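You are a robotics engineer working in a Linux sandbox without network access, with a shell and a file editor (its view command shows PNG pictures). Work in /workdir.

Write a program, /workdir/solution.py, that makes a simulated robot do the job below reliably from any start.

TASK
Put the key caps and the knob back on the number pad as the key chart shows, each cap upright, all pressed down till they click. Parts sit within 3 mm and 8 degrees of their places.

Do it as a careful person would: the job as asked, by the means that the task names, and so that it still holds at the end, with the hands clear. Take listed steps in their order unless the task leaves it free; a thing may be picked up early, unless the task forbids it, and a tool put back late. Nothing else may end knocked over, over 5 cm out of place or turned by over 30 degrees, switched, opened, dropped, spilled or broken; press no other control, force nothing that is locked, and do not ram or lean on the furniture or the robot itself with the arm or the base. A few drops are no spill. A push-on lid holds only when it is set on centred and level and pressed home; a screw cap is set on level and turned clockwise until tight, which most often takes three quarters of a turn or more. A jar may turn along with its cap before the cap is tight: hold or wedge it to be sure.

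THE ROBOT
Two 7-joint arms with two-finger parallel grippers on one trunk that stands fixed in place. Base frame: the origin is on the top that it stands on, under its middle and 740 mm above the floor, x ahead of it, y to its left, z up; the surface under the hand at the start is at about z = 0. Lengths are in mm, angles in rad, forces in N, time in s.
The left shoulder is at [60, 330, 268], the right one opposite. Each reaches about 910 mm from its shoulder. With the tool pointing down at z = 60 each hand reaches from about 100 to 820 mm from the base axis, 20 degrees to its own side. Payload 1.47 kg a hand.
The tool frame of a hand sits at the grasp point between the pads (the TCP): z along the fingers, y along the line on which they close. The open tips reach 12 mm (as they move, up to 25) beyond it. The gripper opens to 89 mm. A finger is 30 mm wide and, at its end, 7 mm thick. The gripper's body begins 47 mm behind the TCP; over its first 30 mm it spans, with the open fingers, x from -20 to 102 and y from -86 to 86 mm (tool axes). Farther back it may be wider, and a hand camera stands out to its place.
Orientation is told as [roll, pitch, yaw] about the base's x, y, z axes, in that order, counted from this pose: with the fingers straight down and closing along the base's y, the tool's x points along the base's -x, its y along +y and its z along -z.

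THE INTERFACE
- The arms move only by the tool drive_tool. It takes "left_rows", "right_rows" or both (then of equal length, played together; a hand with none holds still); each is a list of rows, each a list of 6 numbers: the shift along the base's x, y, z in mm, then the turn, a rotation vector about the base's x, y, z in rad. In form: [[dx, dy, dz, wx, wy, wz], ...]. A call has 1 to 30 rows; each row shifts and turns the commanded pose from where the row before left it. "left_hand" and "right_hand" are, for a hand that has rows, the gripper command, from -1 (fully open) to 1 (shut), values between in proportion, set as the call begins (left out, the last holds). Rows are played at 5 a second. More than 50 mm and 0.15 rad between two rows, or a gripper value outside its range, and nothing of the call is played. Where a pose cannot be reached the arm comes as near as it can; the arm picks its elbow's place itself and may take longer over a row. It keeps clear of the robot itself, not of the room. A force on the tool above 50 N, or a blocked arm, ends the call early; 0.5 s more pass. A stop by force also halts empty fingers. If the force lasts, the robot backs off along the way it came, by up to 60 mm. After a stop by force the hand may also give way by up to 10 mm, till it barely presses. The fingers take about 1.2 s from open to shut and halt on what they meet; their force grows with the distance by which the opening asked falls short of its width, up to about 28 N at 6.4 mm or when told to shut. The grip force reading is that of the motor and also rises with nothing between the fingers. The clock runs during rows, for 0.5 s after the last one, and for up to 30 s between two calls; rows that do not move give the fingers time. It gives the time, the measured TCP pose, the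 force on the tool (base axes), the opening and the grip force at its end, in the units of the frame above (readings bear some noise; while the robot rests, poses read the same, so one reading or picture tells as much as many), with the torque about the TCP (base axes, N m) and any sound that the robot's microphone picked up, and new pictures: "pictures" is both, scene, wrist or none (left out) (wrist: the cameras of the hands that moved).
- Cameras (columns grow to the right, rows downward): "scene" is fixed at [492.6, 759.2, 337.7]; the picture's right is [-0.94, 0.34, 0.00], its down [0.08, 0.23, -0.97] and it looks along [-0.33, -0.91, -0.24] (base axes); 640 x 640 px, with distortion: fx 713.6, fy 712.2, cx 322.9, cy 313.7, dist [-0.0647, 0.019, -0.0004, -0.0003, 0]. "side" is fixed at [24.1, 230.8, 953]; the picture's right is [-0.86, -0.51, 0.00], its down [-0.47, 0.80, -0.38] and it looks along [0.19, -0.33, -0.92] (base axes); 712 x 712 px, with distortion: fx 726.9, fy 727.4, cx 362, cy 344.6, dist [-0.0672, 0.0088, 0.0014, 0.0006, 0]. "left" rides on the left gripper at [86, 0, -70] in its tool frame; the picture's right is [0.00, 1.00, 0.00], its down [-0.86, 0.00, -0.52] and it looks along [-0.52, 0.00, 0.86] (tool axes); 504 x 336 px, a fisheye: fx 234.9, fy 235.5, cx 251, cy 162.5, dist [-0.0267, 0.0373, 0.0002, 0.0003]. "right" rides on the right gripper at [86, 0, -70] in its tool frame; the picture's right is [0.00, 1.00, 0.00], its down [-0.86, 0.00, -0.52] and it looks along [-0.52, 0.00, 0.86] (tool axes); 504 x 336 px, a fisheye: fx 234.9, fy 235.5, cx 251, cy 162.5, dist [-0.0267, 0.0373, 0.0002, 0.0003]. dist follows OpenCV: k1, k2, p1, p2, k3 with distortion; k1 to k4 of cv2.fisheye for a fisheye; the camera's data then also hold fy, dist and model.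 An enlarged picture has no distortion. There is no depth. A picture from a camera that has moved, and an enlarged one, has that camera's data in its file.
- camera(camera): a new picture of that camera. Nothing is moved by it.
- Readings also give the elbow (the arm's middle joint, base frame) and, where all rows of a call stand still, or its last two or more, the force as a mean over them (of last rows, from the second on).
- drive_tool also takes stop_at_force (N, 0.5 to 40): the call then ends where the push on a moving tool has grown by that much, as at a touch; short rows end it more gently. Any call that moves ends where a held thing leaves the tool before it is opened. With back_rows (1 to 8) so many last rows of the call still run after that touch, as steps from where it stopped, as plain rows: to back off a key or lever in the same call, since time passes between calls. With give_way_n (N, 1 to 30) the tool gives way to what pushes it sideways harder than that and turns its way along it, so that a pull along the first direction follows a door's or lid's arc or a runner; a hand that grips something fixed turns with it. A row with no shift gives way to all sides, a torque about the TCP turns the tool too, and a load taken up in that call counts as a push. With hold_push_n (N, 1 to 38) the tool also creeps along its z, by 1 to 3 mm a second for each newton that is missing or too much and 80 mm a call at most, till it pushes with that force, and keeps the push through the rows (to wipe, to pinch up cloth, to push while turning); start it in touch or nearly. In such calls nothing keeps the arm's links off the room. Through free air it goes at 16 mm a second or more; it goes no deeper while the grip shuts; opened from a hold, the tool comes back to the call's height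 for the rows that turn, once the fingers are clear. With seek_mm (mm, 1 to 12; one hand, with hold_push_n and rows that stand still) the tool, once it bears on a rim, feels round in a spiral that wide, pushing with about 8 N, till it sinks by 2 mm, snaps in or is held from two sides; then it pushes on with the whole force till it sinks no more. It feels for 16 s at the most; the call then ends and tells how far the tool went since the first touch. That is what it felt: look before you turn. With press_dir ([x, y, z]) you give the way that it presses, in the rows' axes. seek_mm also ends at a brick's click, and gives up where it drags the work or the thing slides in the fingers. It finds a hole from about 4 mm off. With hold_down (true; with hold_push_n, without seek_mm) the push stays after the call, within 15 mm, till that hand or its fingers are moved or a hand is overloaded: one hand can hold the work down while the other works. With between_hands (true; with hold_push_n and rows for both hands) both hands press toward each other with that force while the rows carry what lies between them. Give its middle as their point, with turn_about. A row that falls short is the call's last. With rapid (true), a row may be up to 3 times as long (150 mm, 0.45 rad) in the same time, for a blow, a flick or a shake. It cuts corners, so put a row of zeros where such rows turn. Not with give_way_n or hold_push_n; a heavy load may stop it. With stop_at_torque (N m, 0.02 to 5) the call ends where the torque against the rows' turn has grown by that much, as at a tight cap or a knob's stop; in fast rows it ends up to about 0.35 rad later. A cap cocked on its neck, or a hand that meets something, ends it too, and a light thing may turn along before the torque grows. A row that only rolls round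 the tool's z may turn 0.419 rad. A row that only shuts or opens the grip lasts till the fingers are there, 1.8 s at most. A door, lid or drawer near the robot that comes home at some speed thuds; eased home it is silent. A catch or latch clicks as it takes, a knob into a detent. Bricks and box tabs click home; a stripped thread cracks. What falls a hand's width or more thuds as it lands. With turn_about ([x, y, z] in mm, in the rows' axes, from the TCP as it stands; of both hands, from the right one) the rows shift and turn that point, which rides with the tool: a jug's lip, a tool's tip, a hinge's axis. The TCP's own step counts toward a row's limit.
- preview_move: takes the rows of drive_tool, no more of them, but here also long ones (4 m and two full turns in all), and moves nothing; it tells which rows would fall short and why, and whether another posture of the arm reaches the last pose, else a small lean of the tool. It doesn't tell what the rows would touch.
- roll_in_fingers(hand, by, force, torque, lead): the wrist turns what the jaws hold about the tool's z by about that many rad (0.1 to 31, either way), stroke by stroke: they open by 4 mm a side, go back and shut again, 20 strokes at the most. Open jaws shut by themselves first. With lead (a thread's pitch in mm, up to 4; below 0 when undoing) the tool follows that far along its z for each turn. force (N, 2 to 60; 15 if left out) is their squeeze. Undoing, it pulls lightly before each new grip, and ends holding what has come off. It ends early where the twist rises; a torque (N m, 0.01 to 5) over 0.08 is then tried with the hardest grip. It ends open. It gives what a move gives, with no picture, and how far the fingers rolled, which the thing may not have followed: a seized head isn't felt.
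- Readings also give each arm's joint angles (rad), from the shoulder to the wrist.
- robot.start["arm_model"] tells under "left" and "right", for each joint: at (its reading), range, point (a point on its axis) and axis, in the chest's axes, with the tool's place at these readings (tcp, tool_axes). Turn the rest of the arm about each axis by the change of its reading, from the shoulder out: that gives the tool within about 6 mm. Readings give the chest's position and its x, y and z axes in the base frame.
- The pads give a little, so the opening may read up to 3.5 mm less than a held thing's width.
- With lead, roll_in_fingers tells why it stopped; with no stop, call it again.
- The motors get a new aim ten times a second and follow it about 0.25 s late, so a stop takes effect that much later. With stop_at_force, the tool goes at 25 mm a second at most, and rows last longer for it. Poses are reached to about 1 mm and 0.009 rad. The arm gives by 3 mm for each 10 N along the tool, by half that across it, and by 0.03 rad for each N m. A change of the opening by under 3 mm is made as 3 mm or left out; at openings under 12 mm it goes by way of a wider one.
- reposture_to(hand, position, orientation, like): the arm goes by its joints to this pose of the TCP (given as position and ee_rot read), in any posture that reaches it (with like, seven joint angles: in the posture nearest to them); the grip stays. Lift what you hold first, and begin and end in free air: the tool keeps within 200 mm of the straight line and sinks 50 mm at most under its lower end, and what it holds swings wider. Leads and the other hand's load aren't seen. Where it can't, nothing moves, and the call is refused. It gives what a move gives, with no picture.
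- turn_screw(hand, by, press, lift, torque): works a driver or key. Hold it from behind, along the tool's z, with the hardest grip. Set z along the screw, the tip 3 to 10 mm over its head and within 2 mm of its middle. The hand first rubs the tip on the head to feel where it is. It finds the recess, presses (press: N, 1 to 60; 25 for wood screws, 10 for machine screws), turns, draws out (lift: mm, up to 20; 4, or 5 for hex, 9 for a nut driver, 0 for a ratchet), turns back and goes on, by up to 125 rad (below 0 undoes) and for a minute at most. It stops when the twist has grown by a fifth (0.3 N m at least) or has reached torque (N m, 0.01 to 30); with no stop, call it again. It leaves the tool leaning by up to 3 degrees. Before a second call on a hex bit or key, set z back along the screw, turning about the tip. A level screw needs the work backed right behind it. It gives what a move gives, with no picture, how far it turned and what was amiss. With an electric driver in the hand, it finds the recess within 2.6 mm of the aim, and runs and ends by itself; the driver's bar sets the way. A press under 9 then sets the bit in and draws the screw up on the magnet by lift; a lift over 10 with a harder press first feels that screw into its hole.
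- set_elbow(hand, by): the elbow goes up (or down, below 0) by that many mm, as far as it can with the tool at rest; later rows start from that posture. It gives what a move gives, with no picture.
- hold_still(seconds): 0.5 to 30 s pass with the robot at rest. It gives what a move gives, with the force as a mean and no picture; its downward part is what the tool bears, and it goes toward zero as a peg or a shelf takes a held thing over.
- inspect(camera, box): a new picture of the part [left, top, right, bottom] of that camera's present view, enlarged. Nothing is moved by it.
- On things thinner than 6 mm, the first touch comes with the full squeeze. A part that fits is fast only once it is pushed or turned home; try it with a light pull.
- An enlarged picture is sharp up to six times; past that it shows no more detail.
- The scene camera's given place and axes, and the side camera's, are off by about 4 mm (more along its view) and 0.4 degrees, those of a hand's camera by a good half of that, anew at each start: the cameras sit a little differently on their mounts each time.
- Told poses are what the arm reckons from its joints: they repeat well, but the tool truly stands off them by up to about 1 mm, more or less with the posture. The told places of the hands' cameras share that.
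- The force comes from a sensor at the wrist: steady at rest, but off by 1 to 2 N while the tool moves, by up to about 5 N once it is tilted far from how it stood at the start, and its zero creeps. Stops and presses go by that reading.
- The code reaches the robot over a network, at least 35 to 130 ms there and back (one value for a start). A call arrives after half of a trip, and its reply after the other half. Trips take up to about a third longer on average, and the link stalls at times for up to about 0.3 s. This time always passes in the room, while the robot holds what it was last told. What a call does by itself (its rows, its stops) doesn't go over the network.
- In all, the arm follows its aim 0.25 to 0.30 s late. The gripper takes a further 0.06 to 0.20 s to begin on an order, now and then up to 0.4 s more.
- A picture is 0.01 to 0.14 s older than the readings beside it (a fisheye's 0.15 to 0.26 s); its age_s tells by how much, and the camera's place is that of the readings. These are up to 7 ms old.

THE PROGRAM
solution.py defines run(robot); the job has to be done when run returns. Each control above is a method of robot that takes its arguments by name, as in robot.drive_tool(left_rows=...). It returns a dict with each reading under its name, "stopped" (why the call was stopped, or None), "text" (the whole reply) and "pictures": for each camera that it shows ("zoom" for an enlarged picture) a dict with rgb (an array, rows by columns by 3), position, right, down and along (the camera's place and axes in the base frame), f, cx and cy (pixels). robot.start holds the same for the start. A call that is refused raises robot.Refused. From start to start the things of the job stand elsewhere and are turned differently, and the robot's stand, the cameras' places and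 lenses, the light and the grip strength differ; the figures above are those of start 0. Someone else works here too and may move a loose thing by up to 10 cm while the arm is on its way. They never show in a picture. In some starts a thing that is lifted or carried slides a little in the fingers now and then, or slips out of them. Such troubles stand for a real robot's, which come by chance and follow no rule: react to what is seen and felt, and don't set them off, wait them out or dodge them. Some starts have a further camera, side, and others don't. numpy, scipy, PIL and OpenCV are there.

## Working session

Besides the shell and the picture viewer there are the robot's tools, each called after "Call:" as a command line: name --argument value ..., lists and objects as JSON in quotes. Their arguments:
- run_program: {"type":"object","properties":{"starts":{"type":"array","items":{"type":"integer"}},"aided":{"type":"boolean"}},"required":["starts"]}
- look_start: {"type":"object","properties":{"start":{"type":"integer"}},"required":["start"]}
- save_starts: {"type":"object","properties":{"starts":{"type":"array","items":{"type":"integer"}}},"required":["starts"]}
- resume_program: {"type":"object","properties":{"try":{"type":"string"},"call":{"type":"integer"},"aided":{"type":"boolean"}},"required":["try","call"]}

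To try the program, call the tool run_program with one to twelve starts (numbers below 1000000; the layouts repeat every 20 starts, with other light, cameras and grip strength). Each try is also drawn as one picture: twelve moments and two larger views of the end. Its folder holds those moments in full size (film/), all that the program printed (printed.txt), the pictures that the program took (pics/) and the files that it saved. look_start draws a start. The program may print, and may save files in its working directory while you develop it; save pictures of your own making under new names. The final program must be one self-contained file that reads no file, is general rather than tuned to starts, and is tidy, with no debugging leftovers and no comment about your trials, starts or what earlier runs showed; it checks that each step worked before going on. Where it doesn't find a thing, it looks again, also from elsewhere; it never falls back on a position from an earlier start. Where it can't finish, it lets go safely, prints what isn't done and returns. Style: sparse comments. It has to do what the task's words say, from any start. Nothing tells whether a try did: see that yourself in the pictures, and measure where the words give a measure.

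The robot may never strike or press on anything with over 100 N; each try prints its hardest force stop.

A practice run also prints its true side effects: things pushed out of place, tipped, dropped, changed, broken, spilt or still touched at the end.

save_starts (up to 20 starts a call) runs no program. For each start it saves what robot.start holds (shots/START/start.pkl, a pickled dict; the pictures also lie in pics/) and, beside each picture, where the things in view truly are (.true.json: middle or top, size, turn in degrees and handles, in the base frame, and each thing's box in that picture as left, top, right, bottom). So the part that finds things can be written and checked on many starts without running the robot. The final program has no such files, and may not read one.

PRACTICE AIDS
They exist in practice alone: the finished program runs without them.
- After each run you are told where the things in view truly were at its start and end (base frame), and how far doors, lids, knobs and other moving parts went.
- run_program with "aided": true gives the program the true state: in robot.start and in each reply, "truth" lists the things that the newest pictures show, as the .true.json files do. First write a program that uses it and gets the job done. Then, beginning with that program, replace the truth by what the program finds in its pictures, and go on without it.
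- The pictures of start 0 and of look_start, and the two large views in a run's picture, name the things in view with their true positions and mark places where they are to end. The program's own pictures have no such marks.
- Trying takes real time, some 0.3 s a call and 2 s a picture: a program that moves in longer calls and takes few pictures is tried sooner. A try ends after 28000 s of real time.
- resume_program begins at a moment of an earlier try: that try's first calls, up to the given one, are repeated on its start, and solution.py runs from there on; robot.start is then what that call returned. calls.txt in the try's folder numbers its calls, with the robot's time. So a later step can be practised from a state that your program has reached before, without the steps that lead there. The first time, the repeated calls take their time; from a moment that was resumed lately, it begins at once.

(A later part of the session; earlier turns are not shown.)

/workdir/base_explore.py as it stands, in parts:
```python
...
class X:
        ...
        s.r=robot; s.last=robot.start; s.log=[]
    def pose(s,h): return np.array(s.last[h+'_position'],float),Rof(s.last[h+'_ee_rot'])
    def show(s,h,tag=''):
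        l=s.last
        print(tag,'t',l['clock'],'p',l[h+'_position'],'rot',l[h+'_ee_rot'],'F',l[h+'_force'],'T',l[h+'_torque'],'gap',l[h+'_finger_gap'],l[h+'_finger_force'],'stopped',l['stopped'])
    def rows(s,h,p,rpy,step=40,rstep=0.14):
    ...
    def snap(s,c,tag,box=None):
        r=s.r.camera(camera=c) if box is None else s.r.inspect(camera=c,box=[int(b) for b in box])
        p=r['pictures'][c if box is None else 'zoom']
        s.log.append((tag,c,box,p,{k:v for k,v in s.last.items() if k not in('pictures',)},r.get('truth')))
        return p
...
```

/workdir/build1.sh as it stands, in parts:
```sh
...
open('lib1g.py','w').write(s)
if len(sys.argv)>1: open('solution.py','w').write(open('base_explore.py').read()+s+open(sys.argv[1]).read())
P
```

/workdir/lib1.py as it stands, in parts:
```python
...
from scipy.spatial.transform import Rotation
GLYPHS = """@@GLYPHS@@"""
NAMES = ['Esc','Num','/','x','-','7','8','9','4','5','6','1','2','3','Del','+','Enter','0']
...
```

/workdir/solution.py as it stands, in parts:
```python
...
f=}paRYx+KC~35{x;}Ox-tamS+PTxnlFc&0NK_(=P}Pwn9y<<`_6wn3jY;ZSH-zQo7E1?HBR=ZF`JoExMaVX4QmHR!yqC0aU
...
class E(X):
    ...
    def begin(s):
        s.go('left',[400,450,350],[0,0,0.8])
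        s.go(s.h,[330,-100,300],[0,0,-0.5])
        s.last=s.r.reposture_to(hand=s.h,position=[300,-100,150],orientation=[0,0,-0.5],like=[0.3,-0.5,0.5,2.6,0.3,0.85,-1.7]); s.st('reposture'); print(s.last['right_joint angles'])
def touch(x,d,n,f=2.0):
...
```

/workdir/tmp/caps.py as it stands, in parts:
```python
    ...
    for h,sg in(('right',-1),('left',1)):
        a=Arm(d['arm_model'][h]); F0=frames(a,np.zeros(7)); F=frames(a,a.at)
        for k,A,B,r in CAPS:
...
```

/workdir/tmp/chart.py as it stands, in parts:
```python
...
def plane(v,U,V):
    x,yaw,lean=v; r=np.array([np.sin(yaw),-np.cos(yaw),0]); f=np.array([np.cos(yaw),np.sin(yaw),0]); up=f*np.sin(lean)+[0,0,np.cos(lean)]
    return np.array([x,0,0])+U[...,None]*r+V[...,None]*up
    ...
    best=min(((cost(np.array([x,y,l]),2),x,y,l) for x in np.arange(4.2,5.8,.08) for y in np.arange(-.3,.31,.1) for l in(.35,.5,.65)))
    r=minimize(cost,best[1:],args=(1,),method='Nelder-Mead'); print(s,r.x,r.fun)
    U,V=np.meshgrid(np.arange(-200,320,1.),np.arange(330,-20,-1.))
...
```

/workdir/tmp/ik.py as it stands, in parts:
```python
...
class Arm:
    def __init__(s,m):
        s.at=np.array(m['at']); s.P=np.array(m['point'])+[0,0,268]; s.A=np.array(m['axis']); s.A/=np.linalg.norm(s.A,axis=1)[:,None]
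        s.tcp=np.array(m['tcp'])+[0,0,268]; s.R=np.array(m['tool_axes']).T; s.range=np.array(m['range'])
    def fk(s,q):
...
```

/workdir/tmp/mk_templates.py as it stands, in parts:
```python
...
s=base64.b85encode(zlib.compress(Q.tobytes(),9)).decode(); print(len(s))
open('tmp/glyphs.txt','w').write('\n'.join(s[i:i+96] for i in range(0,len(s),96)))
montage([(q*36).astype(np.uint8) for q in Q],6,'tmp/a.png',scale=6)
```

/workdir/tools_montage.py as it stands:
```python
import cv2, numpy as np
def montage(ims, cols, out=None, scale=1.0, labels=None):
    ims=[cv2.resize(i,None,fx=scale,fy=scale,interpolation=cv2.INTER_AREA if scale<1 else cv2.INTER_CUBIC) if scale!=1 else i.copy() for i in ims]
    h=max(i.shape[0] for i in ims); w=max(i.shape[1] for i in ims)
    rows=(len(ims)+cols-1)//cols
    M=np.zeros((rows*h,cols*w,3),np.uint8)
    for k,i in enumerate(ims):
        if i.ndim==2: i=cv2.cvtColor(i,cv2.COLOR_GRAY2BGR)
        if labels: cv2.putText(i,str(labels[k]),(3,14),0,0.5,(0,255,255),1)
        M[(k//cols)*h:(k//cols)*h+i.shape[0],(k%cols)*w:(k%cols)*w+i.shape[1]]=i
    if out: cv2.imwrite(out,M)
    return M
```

View /workdir/tmp/a.png

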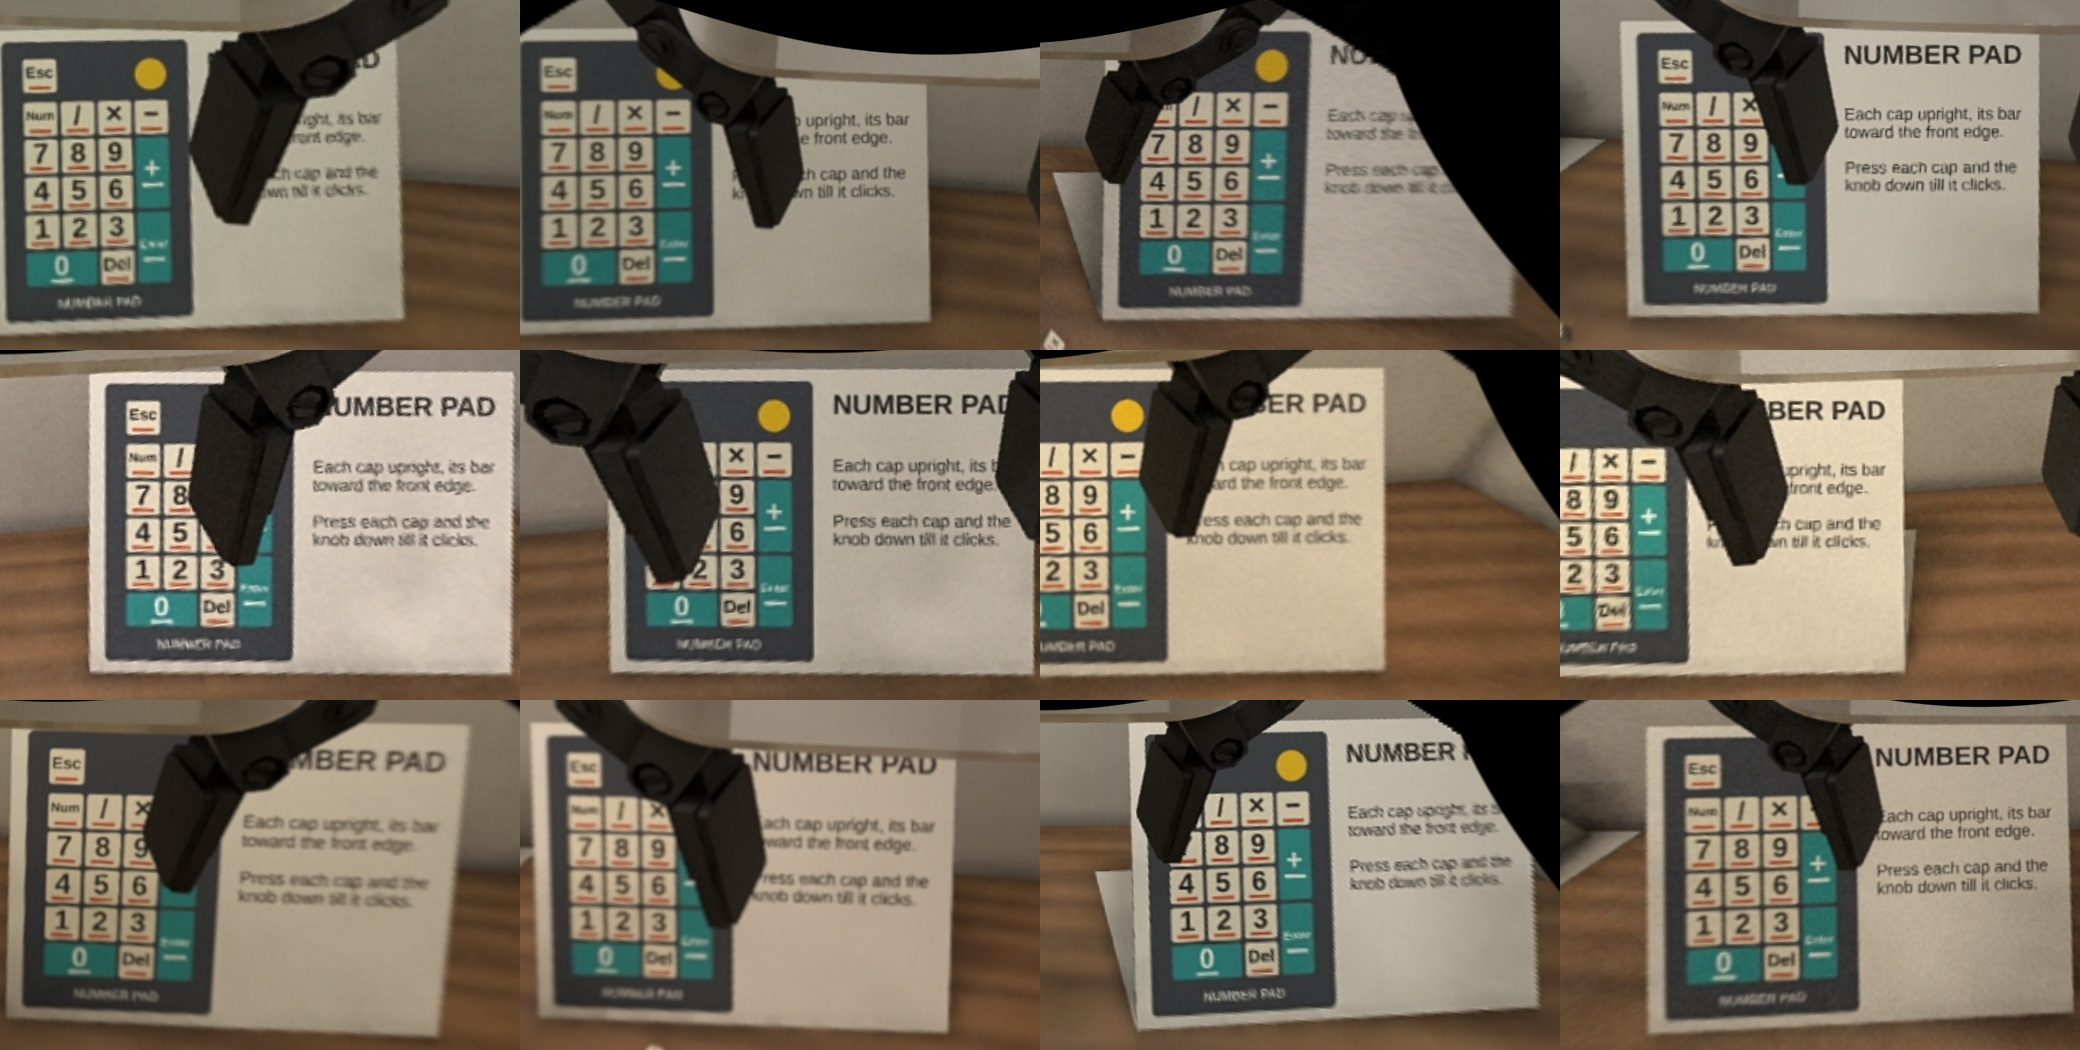

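```bash
mkdir -p /workdir/src && cd /workdir && cat > src/a_head.py <<'E'
"""Puts the key caps and the knob back on the number pad. Lengths are in mm, angles in rad."""
import base64
import zlib

import cv2
import numpy as np
from scipy.optimize import least_squares, linear_sum_assignment, minimize
from scipy.spatial import cKDTree
from scipy.spatial.transform import Rotation

# A cap's or the pad's own axes: x to the right of the lettering, y toward its top.
PITCH = 19.2
USUAL_CELLS = {
    'Esc': (0, 3.156), 'Num': (0, 2), '/': (1, 2), 'x': (2, 2), '-': (3, 2),
    '7': (0, 1), '8': (1, 1), '9': (2, 1), '4': (0, 0), '5': (1, 0), '6': (2, 0),
    '1': (0, -1), '2': (1, -1), '3': (2, -1), 'Del': (2, -2),
    '+': (3, 0.5), 'Enter': (3, -1.5), '0': (0.5, -2), 'knob': (3, 3.156)}
USUAL = {n: np.array([(c - 1.5) * PITCH, r * PITCH, 0]) for n, (c, r) in USUAL_CELLS.items()}
CAPS = [n for n in USUAL if n != 'knob']
TEAL = ('+', 'Enter', '0')
SIZE = {n: np.array([18., 18, 14]) for n in CAPS}
SIZE.update({'+': np.array([18, 37.2, 14]), 'Enter': np.array([18, 37.2, 14]),
             '0': np.array([37.2, 18, 14]), 'knob': np.array([16., 16, 18])})
PAD_SIZE, PAD_MIDDLE = np.array([96., 142]), np.array([0, 6.2, 0])
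STEM_Z, SEAT_Z = 19.8, 18.1
CARD_LEFT, CARD_RIGHT, CARD_HIGH, CARD_LEAN = -109, 313, 300, 0.525
DIAGRAM_UP, DIAGRAM_SCALE = 137, 1.947

# The lettering of CAPS: 26 x 36 pixels each, 3 pixels a mm, 8 grey levels.
GLYPHS = """
@@GLYPHS@@
"""

CAMERA_AT = np.array([86., 0, -70])
CAMERA_AXES = np.array([[0, 1, 0], [-0.8548, 0, -0.519], [-0.519, 0, 0.8548]]).T
UP = np.array([0, 0, 1.])
RES = 6


class Trouble(Exception):
    """A step didn't work out."""


def rotv(w):
    return Rotation.from_rotvec(w).as_matrix()


def rotz(a):
    return rotv(np.multiply.outer(a, UP))


def rotvec(R):
    return Rotation.from_matrix(R).as_rotvec()


def heading(R):
    return np.arctan2(R[1, 0], R[0, 0])


def wrap(a):
    return (a + np.pi) % (2 * np.pi) - np.pi


def tool_axes(yaw, pitch=0.):
    return rotz(yaw) @ rotv([0, pitch + np.pi, 0])


def at_height(p, z):
    return np.array([p[0], p[1], z], float)


def grid(half_x, half_y, res):
    x, y = (np.arange(-round(h * res), round(h * res) + 1) / res for h in (half_x, half_y))
    u, v = np.meshgrid(x, -y)
    return np.stack([u, v, 0 * u], -1)


def blur(image, sigma):
    return cv2.GaussianBlur(np.ascontiguousarray(image, np.float32), (0, 0), sigma)


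def unit_rows(a):
    a = a - a.mean(-1, keepdims=True)
    return a / (np.linalg.norm(a, axis=-1, keepdims=True) + 1e-6)


E
cat > src/b_vision.py <<'E'
# ---------------------------------------------------------------- seeing

class View:
    """A hand camera's picture; offset corrects the camera's place, in tool axes."""

    def __init__(self, picture, offset=np.zeros(3)):
        self.rgb = picture['rgb']
        self.R = np.array([picture['right'], picture['down'], picture['along']], float).T
        self.tool = self.R @ CAMERA_AXES.T
        self.eye = np.array(picture['position'], float) + self.tool @ offset
        self.focal = np.array([picture['f'], picture.get('fy', picture['f'])])
        self.centre = np.array([picture['cx'], picture['cy']])
        self.fisheye = picture['dist'] if picture.get('model') == 'fisheye' else None

    def project(self, points):
        c = (np.asarray(points, float) - self.eye) @ self.R
        if self.fisheye is None:
            return c[..., :2] / np.maximum(c[..., 2:], 1e-3) * self.focal + self.centre
        r = np.linalg.norm(c[..., :2], axis=-1, keepdims=True) + 1e-9
        t = np.arctan2(r, c[..., 2:])
        t = t * (1 + sum(k * t ** (2 * i + 2) for i, k in enumerate(self.fisheye)))
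        return c[..., :2] / r * t * self.focal + self.centre

    def sample(self, points):
        u = self.project(points).astype(np.float32)
        return cv2.remap(self.rgb, u[..., 0], u[..., 1], cv2.INTER_LINEAR).astype(np.float32)

    def shows(self, points, margin=0):
        u = self.project(points)
        return np.all((u >= margin) & (u < np.array(self.rgb.shape[1::-1]) - 1 - margin), axis=-1)

    def before_fingers(self, points, slope=0.82):
        ray = (points - self.eye) @ self.tool
        return -ray[..., 0] < slope * ray[..., 2]

    def slide(self, point, z):
        """The point at height z on the line of sight through point."""
        ray = point - self.eye
        return self.eye + ray * (z - self.eye[2]) / ray[2]


FACE = grid(9, 9, RES)
LEGEND = (abs(FACE[..., 0]) <= 6) & (abs(FACE[..., 1]) <= 6.2)


def make_templates():
    raw = zlib.decompress(base64.b85decode(''.join(GLYPHS.split())))
    glyphs = np.frombuffer(raw, np.uint8).reshape(len(CAPS), 26, 36).astype(np.float32) / 7
    u, v = FACE[..., 0].astype(np.float32), FACE[..., 1].astype(np.float32)
    bar = np.clip((4.2 - abs(u)) * RES + 0.5, 0, 1) * np.clip((0.63 - abs(v + 4.76)) * RES + 0.5, 0, 1)
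    return {n: cv2.remap(g, u * 3 + 17.5, (5.5 - v) * 3, cv2.INTER_CUBIC)
            + blur(bar, 0.6) * (1 if n in TEAL else 0.87) for n, g in zip(CAPS, glyphs)}


TEMPLATE = make_templates()
COARSE = {n: unit_rows(blur(t, 3)[18:-18:3, 18:-18:3].ravel()) for n, t in TEMPLATE.items()}


def ink(rgb, teal, res):
    """Contrast of thin strokes against the face that they are printed on."""
    disc = cv2.getStructuringElement(cv2.MORPH_ELLIPSE, (int(3.6 * res) | 1,) * 2)
    soft = blur(rgb, 0.25 * res)
    if teal:
        face = cv2.morphologyEx(soft, cv2.MORPH_OPEN, disc)
        return (rgb[..., 0] - face[..., 0]) / (face[..., 1] + 4)
    face = cv2.morphologyEx(soft[..., 1].copy(), cv2.MORPH_CLOSE, disc)
    return (face - rgb[..., 1]) / (face + 4)


def search_legend(view, names, R, t, reach, turns=(0.,)):
    """For each name (all of one colour) the best (score, name, axes, place), best first."""
    half = 8 + 1.42 * (6 + reach)
    image = blur(ink(view.sample(grid(half, half, 4) @ R.T + t), names[0] in TEAL, 4), 1.4)
    patch, shifts = grid(6 + reach, 6 + reach, 2), grid(reach, reach, 2).reshape(-1, 3)
    templates = np.array([COARSE[n] for n in names]).T
    scores = []
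    for a in turns:
        u = (patch @ rotz(a).T * [4, -4, 0] + len(image) // 2).astype(np.float32)
        turned = cv2.remap(image, u[..., 0], u[..., 1], cv2.INTER_LINEAR)
        windows = np.lib.stride_tricks.sliding_window_view(turned, (25, 25)).reshape(-1, 625)
        scores.append(unit_rows(windows) @ templates)
    scores = np.array(scores)
    found = []
    for i, name in enumerate(names):
        a, s = np.unravel_index(np.argmax(scores[..., i]), scores.shape[:2])
        axes = R @ rotz(turns[a])
        found.append((scores[a, s, i], name, axes, t + axes @ shifts[s]))
    return sorted(found, key=lambda f: -f[0])


def fit_legend(view, name, R, t, tilt=1e-4, rise=1e-3):
    """Refines the pose of a cap's top; tilt and rise say how far it may leave its plane."""
    points, moved, score = FACE[LEGEND], np.zeros(6), 0.
    prior = np.array([3, 3, rise, tilt, tilt, 0.2]) ** -2.
    for sigma in (0.7, 0.5, 0.3, 0.3, 0.25, 0.25):
        image = blur(ink(view.sample(FACE @ R.T + t), name in TEAL, RES), sigma * RES)
        model = blur(TEMPLATE[name], sigma * RES)
        seen, wanted = unit_rows(image[LEGEND]), unit_rows(model[LEGEND])
        score = seen @ wanted
        if score < 0.2:
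            break
        mean = (image / image[LEGEND].std() + model / model[LEGEND].std()) / (2 * len(points) ** 0.5)
        down, right = (g[LEGEND] for g in np.gradient(mean, 1 / RES))
        ray = points - (view.eye - t) @ R
        slope = np.stack([right, -down, (down * ray[:, 1] - right * ray[:, 0]) / ray[:, 2]], 1)
        J = np.c_[slope, np.cross(points, slope)]
        J -= J.mean(0) + np.outer(wanted, wanted @ J)
        miss = wanted - seen
        weight = len(points) / ((3 * np.linalg.norm(miss) + 0.06) * sigma * RES) ** 2
        step = np.linalg.solve(J.T @ J * weight + np.diag(prior), J.T @ miss * weight - prior * moved)
        moved += step
        R, t = R @ rotv(step[3:]), t + R @ step[:3]
    return score, name, R, t


def read_cap(view, teal, R, t, reach, turns=(0.,)):
    """(score, name, axes, place) of the legend that fits best near t."""
    names = [n for n in CAPS if (n in TEAL) == teal]
    rough = search_legend(view, names, R, t, reach, turns)
    fits = [fit_legend(view, *f[1:]) for f in rough[:4] if f[0] > max(0.5, rough[0][0] - 0.15)]
    return max(fits, key=lambda f: f[0], default=(0., None, R, t))


def is_yellow(rgb):
    return (rgb[..., 1] - rgb[..., 2] > 0.5 * (rgb[..., 1] + rgb[..., 2]) + 5) & (rgb[..., 0] > rgb[..., 1])


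def blobs(mask, points, res):
    """(area, middle) of each patch of the mask."""
    count, labels = cv2.connectedComponents(mask.astype(np.uint8))
    sizes = np.bincount(labels.ravel()) / res ** 2
    return [(sizes[k], points[labels == k].mean(0)) for k in range(1, count) if sizes[k] > 5]


def find_knob(view, top, reach):
    """The middle of the top of an upright knob near top."""
    points = grid(reach + 20, reach + 20, 3) + top - 9 * UP
    for area, middle in blobs(is_yellow(blur(view.sample(points), 1.5)), points, 3):
        if 150 < area < 600 and np.linalg.norm(middle[:2] - top[:2]) < reach:
            return middle + 9 * UP
    return None


def scan_table(view, points, res):
    """What isn't bare table, and (score, name, axes, top) of the parts among it."""
    rgb = blur(view.sample(points), 0.7 * res)
    shown = view.shows(points, 2) & view.before_fingers(points)
    logs = np.log(rgb + 6)
    warmth = logs[..., 0] - logs[..., 2]
    hue = logs[..., 0] - logs[..., 1]
    blue = np.clip(rgb[..., 2], 0, 255).astype(np.uint8)
    pale = rgb[..., 2] > 1.5 * cv2.medianBlur(blue, int(56 * res) | 1) + 4
    teal, yellow = hue < -0.3, is_yellow(rgb)
    wood = np.percentile(warmth[shown], 80)
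    foreign = (pale | yellow | (warmth < 0.4 * wood) | (hue > wood + 0.2)) & shown
    kernel = np.ones((int(3 * res) | 1,) * 2, np.uint8)
    parts = [(1., 'knob', np.eye(3), view.slide(middle, 9) + 9 * UP)
             for area, middle in blobs(yellow & shown, points, res) if 150 < area < 650]
    for mask, is_teal, low, high in ((pale & (hue > -0.1), False, 100, 700), (teal, True, 300, 1400)):
        mask = cv2.morphologyEx((mask & shown).astype(np.uint8), cv2.MORPH_CLOSE, kernel)
        for area, middle in blobs(mask, points, res):
            if low < area < high:
                parts.append(read_cap(view, is_teal, np.eye(3), middle, 7, np.radians(np.arange(0, 360, 10))))
    return foreign, shown, parts


def find_stem(view, t, reach):
    points = grid(reach + 5, reach + 5, 5) + t
    rgb = blur(view.sample(points), 1)
    red = rgb[..., 0] - rgb[..., 1:].max(-1) > 0.4 * (rgb[..., 0] + 10)
    stems = [m for area, m in blobs(red, points, 5) if 7 < area < 40 and np.linalg.norm(m - t) < reach]
    return min(stems, key=lambda m: np.linalg.norm(m - t), default=None)


def fit_pad(view, pad, places, seated, reach, spread):
    """Fits the pad's [x, y, z, yaw] to its bare stems and seated caps; also names those that agree."""
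    R, names, model, rays = rotz(pad[3]), [], [], []
    for name in CAPS:
        local = places[name] + UP * (SEAT_Z + SIZE[name][2] if name in seated else STEM_Z)
        t = pad[:3] + R @ local
        if not view.shows(t, 20):
            continue
        if name in seated:
            score, _, _, t = fit_legend(view, *search_legend(view, [name], R, t, reach)[0][1:])
            t = t if score > 0.86 else None
        else:
            t = find_stem(view, t, reach)
        if t is not None:
            names.append(name), model.append(local), rays.append(t - view.eye)
    if not names:
        return pad, []
    model, rays = np.array(model), np.array(rays)

    def misses(v):
        d = model @ rotz(v[3]).T + v[:3] - view.eye
        return d[:, :2] - rays[:, :2] * d[:, 2:] / rays[:, 2:]

    guess = pad - np.r_[np.median(misses(pad), axis=0), 0, 0]
    fit = least_squares(lambda v: np.r_[misses(v).ravel(), 0.25 * (v - pad)[2:] / spread], guess,
                        loss='soft_l1', f_scale=0.3, x_scale=[1, 1, 1, 0.02]).x
    return fit, [n for n, e in zip(names, misses(fit)) if np.linalg.norm(e) < 1.2]


def card_axes(yaw, lean=CARD_LEAN):
    return rotz(yaw) @ rotv([np.pi / 2 - lean, 0, 0])


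def find_chart(view):
    """The key chart's (score, [x, y, yaw, lean, lift]); x, y is the point of its foot under the diagram."""
    res = 0.2
    points = grid(110, 150, res) + [0, 150, 0]
    local = (points - [0, DIAGRAM_UP, 0]) / DIAGRAM_SCALE
    model = np.full(points.shape, 200, np.float32)
    model[np.all(abs(local - PAD_MIDDLE)[..., :2] < PAD_SIZE / 2, -1)] = 55, 60, 70
    for name, place in USUAL.items():
        colour = (200, 160, 25) if name == 'knob' else (30, 125, 120) if name in TEAL else (170, 160, 140)
        model[np.all(abs(local - place)[..., :2] < SIZE[name][:2] / 2 - 0.5, -1)] = colour
    model = blur(model, 0.7)

    def picture(v, where):
        return blur(view.sample((where + [0, v[4], 0]) @ card_axes(v[2], v[3]).T + [v[0], v[1], 0]), 0.7)

    def match(image):
        return cv2.matchTemplate(image, model, cv2.TM_CCOEFF_NORMED)[0]

    strip, best = grid(510, 150, res) + [0, 150, 0], (-1, None)
    for x in range(350, 680, 10):
        for yaw in np.arange(-0.5, 0.51, 0.1) - np.pi / 2:
            scores = match(picture([x, 0, yaw, CARD_LEAN, 0], strip))
            if scores.max() > best[0]:
                foot = np.array([x, 0, 0]) + rotz(yaw)[:, 0] * (np.argmax(scores) / res - 400)
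                best = scores.max(), np.array([foot[0], foot[1], yaw, CARD_LEAN, 0])
    simplex = best[1] + np.r_[np.zeros((1, 5)), np.diag([5, 5, 0.05, 0.03, 3])]
    fit = minimize(lambda v: -match(picture(v, points))[0] + (v[4] / 100) ** 2, best[1], method='Nelder-Mead',
                   options={'initial_simplex': simplex, 'maxfev': 300})
    return -fit.fun, fit.x


def diagram_points(chart, local):
    card = np.asarray(local) * DIAGRAM_SCALE + [0, DIAGRAM_UP + chart[4], 0]
    return card @ card_axes(chart[2], chart[3]).T + [chart[0], chart[1], 0]


def read_chart(view, chart):
    """The mean match, and the place on the pad that the chart gives each part."""
    scores = np.full((len(CAPS), len(CAPS)), -1.)
    for i, cell in enumerate(CAPS):
        alike = [n for n in CAPS if np.array_equal(SIZE[n], SIZE[cell])]
        for scale in (1.1, 1.2, 1.3):
            axes = card_axes(chart[2], chart[3]) * DIAGRAM_SCALE * scale
            for score, name, _, _ in search_legend(view, alike, axes, diagram_points(chart, USUAL[cell]), 2):
                scores[i, CAPS.index(name)] = max(score, scores[i, CAPS.index(name)])
    cells, caps = linear_sum_assignment(scores + 0.1 * np.eye(len(CAPS)), maximize=True)
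    return scores[cells, caps].mean(), dict(USUAL, **{CAPS[n]: USUAL[CAPS[c]] for c, n in zip(cells, caps)})


E
cat > src/c_arm.py <<'E'
# ---------------------------------------------------------------- the arms

# Spheres round the right arm, upright with all joints at 0: link, from, to, radius, count.
LINKS = [(0, (0, 0, 0), (0, 0, 220), 55, 5), (1, (0, 0, 268), (0, 75, 268), 50, 2),
         (2, (0, 80, 310), (0, 70, 400), 48, 3), (2, (0, 0, 410), (0, 0, 410), 48, 1),
         (3, (0, 0, 460), (52, 0, 561), 50, 3), (4, (52, -75, 561), (-25, -10, 740), 46, 5),
         (5, (-25, 0, 790), (-25, 0, 903), 45, 3), (5, (-25, -55, 830), (-25, -55, 903), 35, 2),
         (6, (-63, 0, 903), (-101, 0, 903), 45, 2), (6, (-101, 0, 945), (-101, 0, 990), 45, 2)]
# Spheres round the gripper, in tool axes: middle and radius.
GRIPPER = np.array([(0, 12, 5, 20), (0, -12, 5, 20), (0, 30, -35, 28), (0, -30, -35, 28), (0, 25, -78, 38),
                    (0, -25, -78, 38), (0, 15, -120, 42), (0, -15, -120, 42), (-42, 0, -125, 26),
                    (86, 0, -72, 24), (62, 0, -98, 14)], float)
JOINT_LOW = np.array([-2.6, -1.7, -2.5, 0.5, -2.5, -1.3, -2.5])
JOINT_HIGH = np.array([2.6, 1.7, 2.5, 2.87, 2.5, 2.7, 2.5])


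def tip_reach(gap):
    """How far the finger tips stand beyond the TCP at this opening."""
    return np.sqrt(53 ** 2 - ((gap - 19) / 2) ** 2) - 28


class Model:
    """Kinematics of one arm, for many postures at a time."""

    def __init__(self, start, side):
        told = start['arm_model'][side]
        chest, origin = np.array(start['chest axes']), np.array(start['chest position'])
        self.mirror = 1 if side == 'right' else -1
        self.at = np.array(told['at'])
        self.point = np.array(told['point']) @ chest + origin
        self.axis = np.array(told['axis']) @ chest
        self.axis /= np.linalg.norm(self.axis, axis=1, keepdims=True)
        self.tcp = np.array(told['tcp']) @ chest + origin
        self.tool = rotv(rotvec((np.array(told['tool_axes']) @ chest).T))
        self.base = at_height(self.point[0], 0)
        R, t = self.frames(np.zeros((1, 7)))
        balls = [(k, (self.base + p * [1, self.mirror, 1] - t[0, k]) @ R[0, k], r)
                 for k, a, b, r, n in LINKS for p in np.linspace(a, b, n)]
        balls += [(7, self.tcp + self.tool @ g[:3], g[3]) for g in GRIPPER]
        self.link, self.middle, self.radius = (np.array(column) for column in zip(*balls))

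    def frames(self, q):
        turns = rotv((self.axis * (q - self.at)[..., None]).reshape(-1, 3)).reshape(-1, 7, 3, 3)
        R, t = np.tile(np.eye(3), (len(q), 8, 1, 1)), np.zeros((len(q), 8, 3))
        for i in range(7):
            R[:, i + 1] = R[:, i] @ turns[:, i]
            t[:, i + 1] = t[:, i] + (R[:, i] - R[:, i + 1]) @ self.point[i]
        return R, t

    def pose(self, q):
        R, t = self.frames(q)
        return R[:, 7] @ self.tcp + t[:, 7], R[:, 7] @ self.tool

    def spheres(self, q):
        R, t = self.frames(q)
        return np.einsum('nsij,sj->nsi', R[:, self.link], self.middle) + t[:, self.link]

    def step(self, q, p, axes, free=np.ones(7)):
        """The least joint motion toward a pose, as the arm itself makes it."""
        R, t = self.frames(q)
        tcp = R[:, 7] @ self.tcp + t[:, 7]
        axis = np.einsum('nkij,kj->nki', R[:, :7], self.axis)
        arm = tcp[:, None] - np.einsum('nkij,kj->nki', R[:, :7], self.point) - t[:, :7]
        J = np.concatenate([np.cross(axis, arm) / 1000, axis], -1) * free[:, None]
        miss = np.c_[(p - tcp) / 1000, rotvec(axes @ (R[:, 7] @ self.tool).transpose(0, 2, 1))]
        dq = (J @ np.linalg.solve(J.transpose(0, 2, 1) @ J + 1e-5 * np.eye(6), miss[..., None]))[..., 0]
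        return q + dq / np.maximum(1, abs(dq).max(1, keepdims=True) / 0.7)

    def bearing(self, p):
        return np.arctan2(p[..., 1] - self.base[1], p[..., 0] - self.base[0])

    def solve(self, p, axes, swivel):
        """Postures with the third joint at swivel, and whether they reach the poses."""
        q = np.tile([0, 0.1, 0, 2.0, 0, 1.04, 0], (len(p), 1))
        q[:, 0], q[:, 2] = self.mirror * self.bearing(p) - swivel, swivel
        roll = self.pose(q)[1].transpose(0, 2, 1) @ axes
        q[:, 6] = np.arctan2(roll[:, 1, 0], roll[:, 0, 0]) * np.sign(self.axis[6] @ self.tool[:, 2])
        for _ in range(12):
            q = self.step(q, p, axes, np.array([1, 1, 0, 1, 1, 1, 1.]))
        return wrap(q), np.linalg.norm(self.pose(q)[0] - p, axis=1) < 0.5

    def twist(self, start, yaw, end, end_yaw):
        """The turn from yaw to end_yaw that doesn't pass the last joint's stop."""
        a, b = self.bearing(start), self.bearing(end)
        return b + (end_yaw - b) % (2 * np.pi) - a - (yaw - a) % (2 * np.pi)


class Hand:
    """Moves, touches and pictures of one arm."""

    def __init__(self, robot, side):
        self.robot, self.side = robot, side
        self.model = Model(robot.start, side)
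        self.reply = robot.start
        self.offset = np.zeros(3)
        self.touches = []
        self.clicked = False

    def reading(self, name):
        return np.array(self.reply[f'{self.side}_{name}'], float)

    @property
    def position(self):
        return self.reading('position')

    @property
    def axes(self):
        return Rotation.from_euler('xyz', self.reading('ee_rot')).as_matrix() @ tool_axes(0.)

    @property
    def yaw(self):
        return self.reading('ee_rot')[2]

    @property
    def joints(self):
        return self.reading('joint angles')

    @property
    def gap(self):
        return float(self.reading('finger_gap'))

    @property
    def tips(self):
        return self.position[2] - tip_reach(self.gap)

    @property
    def table(self):
        """The height of the table as this arm reckons it."""
        return float(np.median(self.touches)) if self.touches else 0.

    def drive(self, rows, gap=None, **options):
        """Plays the rows; tells whether they were stopped."""
        if gap is not None:
            options[f'{self.side}_hand'] = float(np.clip(1 - 2 * gap / 88.7, -1, 1))
        for i in range(0, len(rows), 30):
            options[f'{self.side}_rows'] = np.array(rows[i:i + 30], float).tolist()
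            self.reply = self.robot.drive_tool(**options)
            self.clicked |= any(line.startswith('heard') and ('snap' in line or 'click' in line)
                                for line in self.reply['text'].splitlines())
            if self.reply['stopped'] or 'heard' in self.reply['text']:  #D
                log('   ', [l[:160] for l in self.reply['text'].splitlines() if l.startswith(('heard', 'stopped'))], self.position)  #D
            if self.reply['stopped']:
                return True
        return False

    def move(self, p, turn=None, gap=None, pace=30, **options):
        """A straight move; with turn, the tool also yaws by that much and is set level."""
        shift = np.asarray(p, float) - self.position
        count = int(max(1, np.ceil(np.linalg.norm(shift) / pace), np.ceil(abs(turn or 0) / 0.13)))
        rows = np.tile(np.r_[shift, 0, 0, turn or 0] / count, (count, 1))
        if turn is not None:
            rows[0, 3:5] = np.clip(rotvec(tool_axes(self.yaw) @ self.axes.T)[:2], -0.04, 0.04)
        if self.drive(np.r_[rows, np.zeros((1, 6))], gap, **options):
            raise Trouble(self.reply['stopped'])

    def rise(self, z, gap=None, pace=30):
        if self.position[2] < z - 1:
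            self.move(at_height(self.position, z), gap=gap, pace=pace)
        elif gap is not None:
            self.grip(gap)

    def grip(self, gap):
        self.drive(np.zeros((2 + int(abs(gap - self.gap) / 12), 6)), gap)

    def feel_down(self, slow, fast=0.):
        """Sinks by at most fast + slow, till the tool touches something."""
        steps = []
        for way, pace in ((fast, 4), (slow, 0.7)):
            count = int(np.ceil(way / pace))
            steps += [[0, 0, -way / count, 0, 0, 0] for _ in range(count)]
        return self.drive(steps + [[0] * 6], stop_at_force=3)

    def reposture(self, q):
        p, axes = (a[0] for a in self.model.pose(q[None]))
        angles = Rotation.from_matrix(axes @ tool_axes(0.).T).as_euler('xyz')
        try:
            self.reply = self.robot.reposture_to(hand=self.side, position=p.tolist(),
                                                 orientation=angles.tolist(), like=q.tolist())
        except self.robot.Refused as refusal:
            raise Trouble(str(refusal))
        if abs(self.joints - q).max() > 0.1:  #D
            log('   reposture off', q, self.joints)  #D
        if self.reply['stopped'] or np.linalg.norm(self.position - p) > 10:
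            raise Trouble(self.reply['stopped'] or 'the arm fell short')

    def look(self):
        return View(self.robot.camera(camera=self.side)['pictures'][self.side], self.offset)

    def zoom(self, points):
        """An enlarged picture that takes in the points."""
        right, down, along = (self.axes @ CAMERA_AXES).T
        lens = View(dict(self.robot.start['pictures'][self.side], right=right, down=down, along=along,
                         position=self.position + self.axes @ CAMERA_AT), self.offset)
        u = lens.project(np.reshape(points, (-1, 3)))
        size = np.array(lens.rgb.shape[1::-1])
        half = int(np.clip(np.ptp(u, axis=0).max() / 2 + 1, 42, size.min() // 2))
        middle = np.clip(np.round((u.min(0) + u.max(0)) / 2), half, size - half)
        box = [int(b) for b in np.r_[middle - half, middle + half]]
        return View(self.robot.inspect(camera=self.side, box=box)['pictures']['zoom'], self.offset)


E
cat > build.py <<'E'
import sys,re
files=['a_head','b_vision','c_arm','d_job']
s=''.join(open(f'src/{f}.py').read() for f in files).replace('@@GLYPHS@@',open('tmp/glyphs.txt').read().strip())
mode=sys.argv[1] if len(sys.argv)>1 else 'dev'
if mode=='final':
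    s=''.join(l for l in s.splitlines(True) if not l.rstrip().endswith('#D'))
else:
    s+=open('src/dev.py').read()
    if len(sys.argv)>2: s+=open(sys.argv[2]).read()
open('solution.py','w').write(s)
E
cat > src/dev.py <<'E'


np.set_printoptions(precision=2, suppress=True, linewidth=200)
def log(*a):
    print(*[round(float(x), 3) if isinstance(x, (float, np.floating)) else x for x in a])
E
touch src/d_job.py; python3 build.py; cat > tmp/t1.py <<'E'
import sys; sys.path.insert(0,'.')
from solution import *
import pickle,time
from tools_montage import *
from base_explore import project
ims=[]
for s,c in [(0,'scene'),(3,'scene'),(8,'scene'),(2,'side'),(15,'side'),(6,'side')]:
    d=pickle.load(open(f'shots/{s}/start.pkl','rb')); p=d['pictures'][c]; im=p['rgb'][...,::-1].copy()
    for h in('right','left'):
        m=Model(d,h)
        for x,r,k in zip(m.spheres(m.at[None])[0],m.radius,m.link):
            z=(x-p['position'])@p['along']
            if z>100:
                u=project(p,x)[0]
                if abs(u).max()<2000: cv2.circle(im,(int(u[0]),int(u[1])),int(r*p['f']/z),[(0,0,255),(0,255,0),(255,0,0)][k%3],1)
    ims.append(cv2.resize(im,(660,660)))
montage(ims,3,'tmp/a.png')
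for h in('right','left'):
    m=Model(d,h); print(m.pose(m.at[None])[0],d[h+'_position'],m.base)
    r=np.array([150,180,210,240,270,300,400,500,600,680,710]); P=m.base+np.c_[r*np.cos(.5),r*np.sin(.5)*m.mirror,25+0*r]
    t=time.time(); q,ok=m.solve(P,tool_axes(np.full(len(r),-m.mirror*1.5)),0.); print(time.time()-t); print(np.c_[r,q,ok])
E
python3 tmp/t1.py
```

```text
[[ 425.17 -183.93  309.3 ]] [425.1, -184.0, 309.4] [  60.13 -329.88    0.  ]
0.00436854362487793
[[150.     0.5   -0.96   0.    -2.9   -0.     0.71  -1.14   1.  ]
 [180.     0.5   -0.61   0.    -3.02  -0.     0.49  -1.14   1.  ]
 [210.     0.5   -0.42   0.    -3.12  -0.     0.4   -1.14   1.  ]
 [240.     0.5   -0.28   0.     3.06  -0.     0.37  -1.14   1.  ]
 [270.     0.5   -0.17   0.     2.96  -0.     0.36  -1.14   1.  ]
 [300.     0.5   -0.08   0.     2.86  -0.     0.37  -1.14   1.  ]
 [400.     0.5    0.18   0.     2.51  -0.     0.45  -1.14   1.  ]
 [500.     0.5    0.43   0.     2.13  -0.     0.59  -1.14   1.  ]
 [600.     0.5    0.69   0.     1.67  -0.     0.78  -1.14   1.  ]
 [680.     0.5    0.98   0.     1.15  -0.     1.01  -1.14   1.  ]
 [710.     0.5    1.15   0.     0.83  -0.     1.16  -1.14   1.  ]]
[[471.6  249.99 241.4 ]] [471.5, 249.9, 241.5] [ 59.87 330.12   0.  ]
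0.004009723663330078
[[150.     0.5   -0.96   0.    -2.9   -0.     0.72  -1.14   1.  ]
 [180.     0.5   -0.61   0.    -3.02  -0.     0.49  -1.14   1.  ]
 [210.     0.5   -0.42   0.    -3.12  -0.     0.4   -1.14   1.  ]
 [240.     0.5   -0.28   0.     3.06  -0.     0.37  -1.14   1.  ]
 [270.     0.5   -0.17   0.     2.96  -0.     0.36  -1.14   1.  ]
 [300.     0.5   -0.08   0.     2.86  -0.     0.37  -1.14   1.  ]
 [400.     0.5    0.18   0.     2.51  -0.     0.45  -1.14   1.  ]
 [500.     0.5    0.43   0.     2.13  -0.     0.59  -1.14   1.  ]
 [600.     0.5    0.69   0.     1.67  -0.     0.78  -1.14   1.  ]
 [680.     0.5    0.98   0.     1.15  -0.     1.01  -1.14   1.  ]
 [710.     0.5    1.15   0.     0.83  -0.     1.16  -1.14   1.  ]]
```

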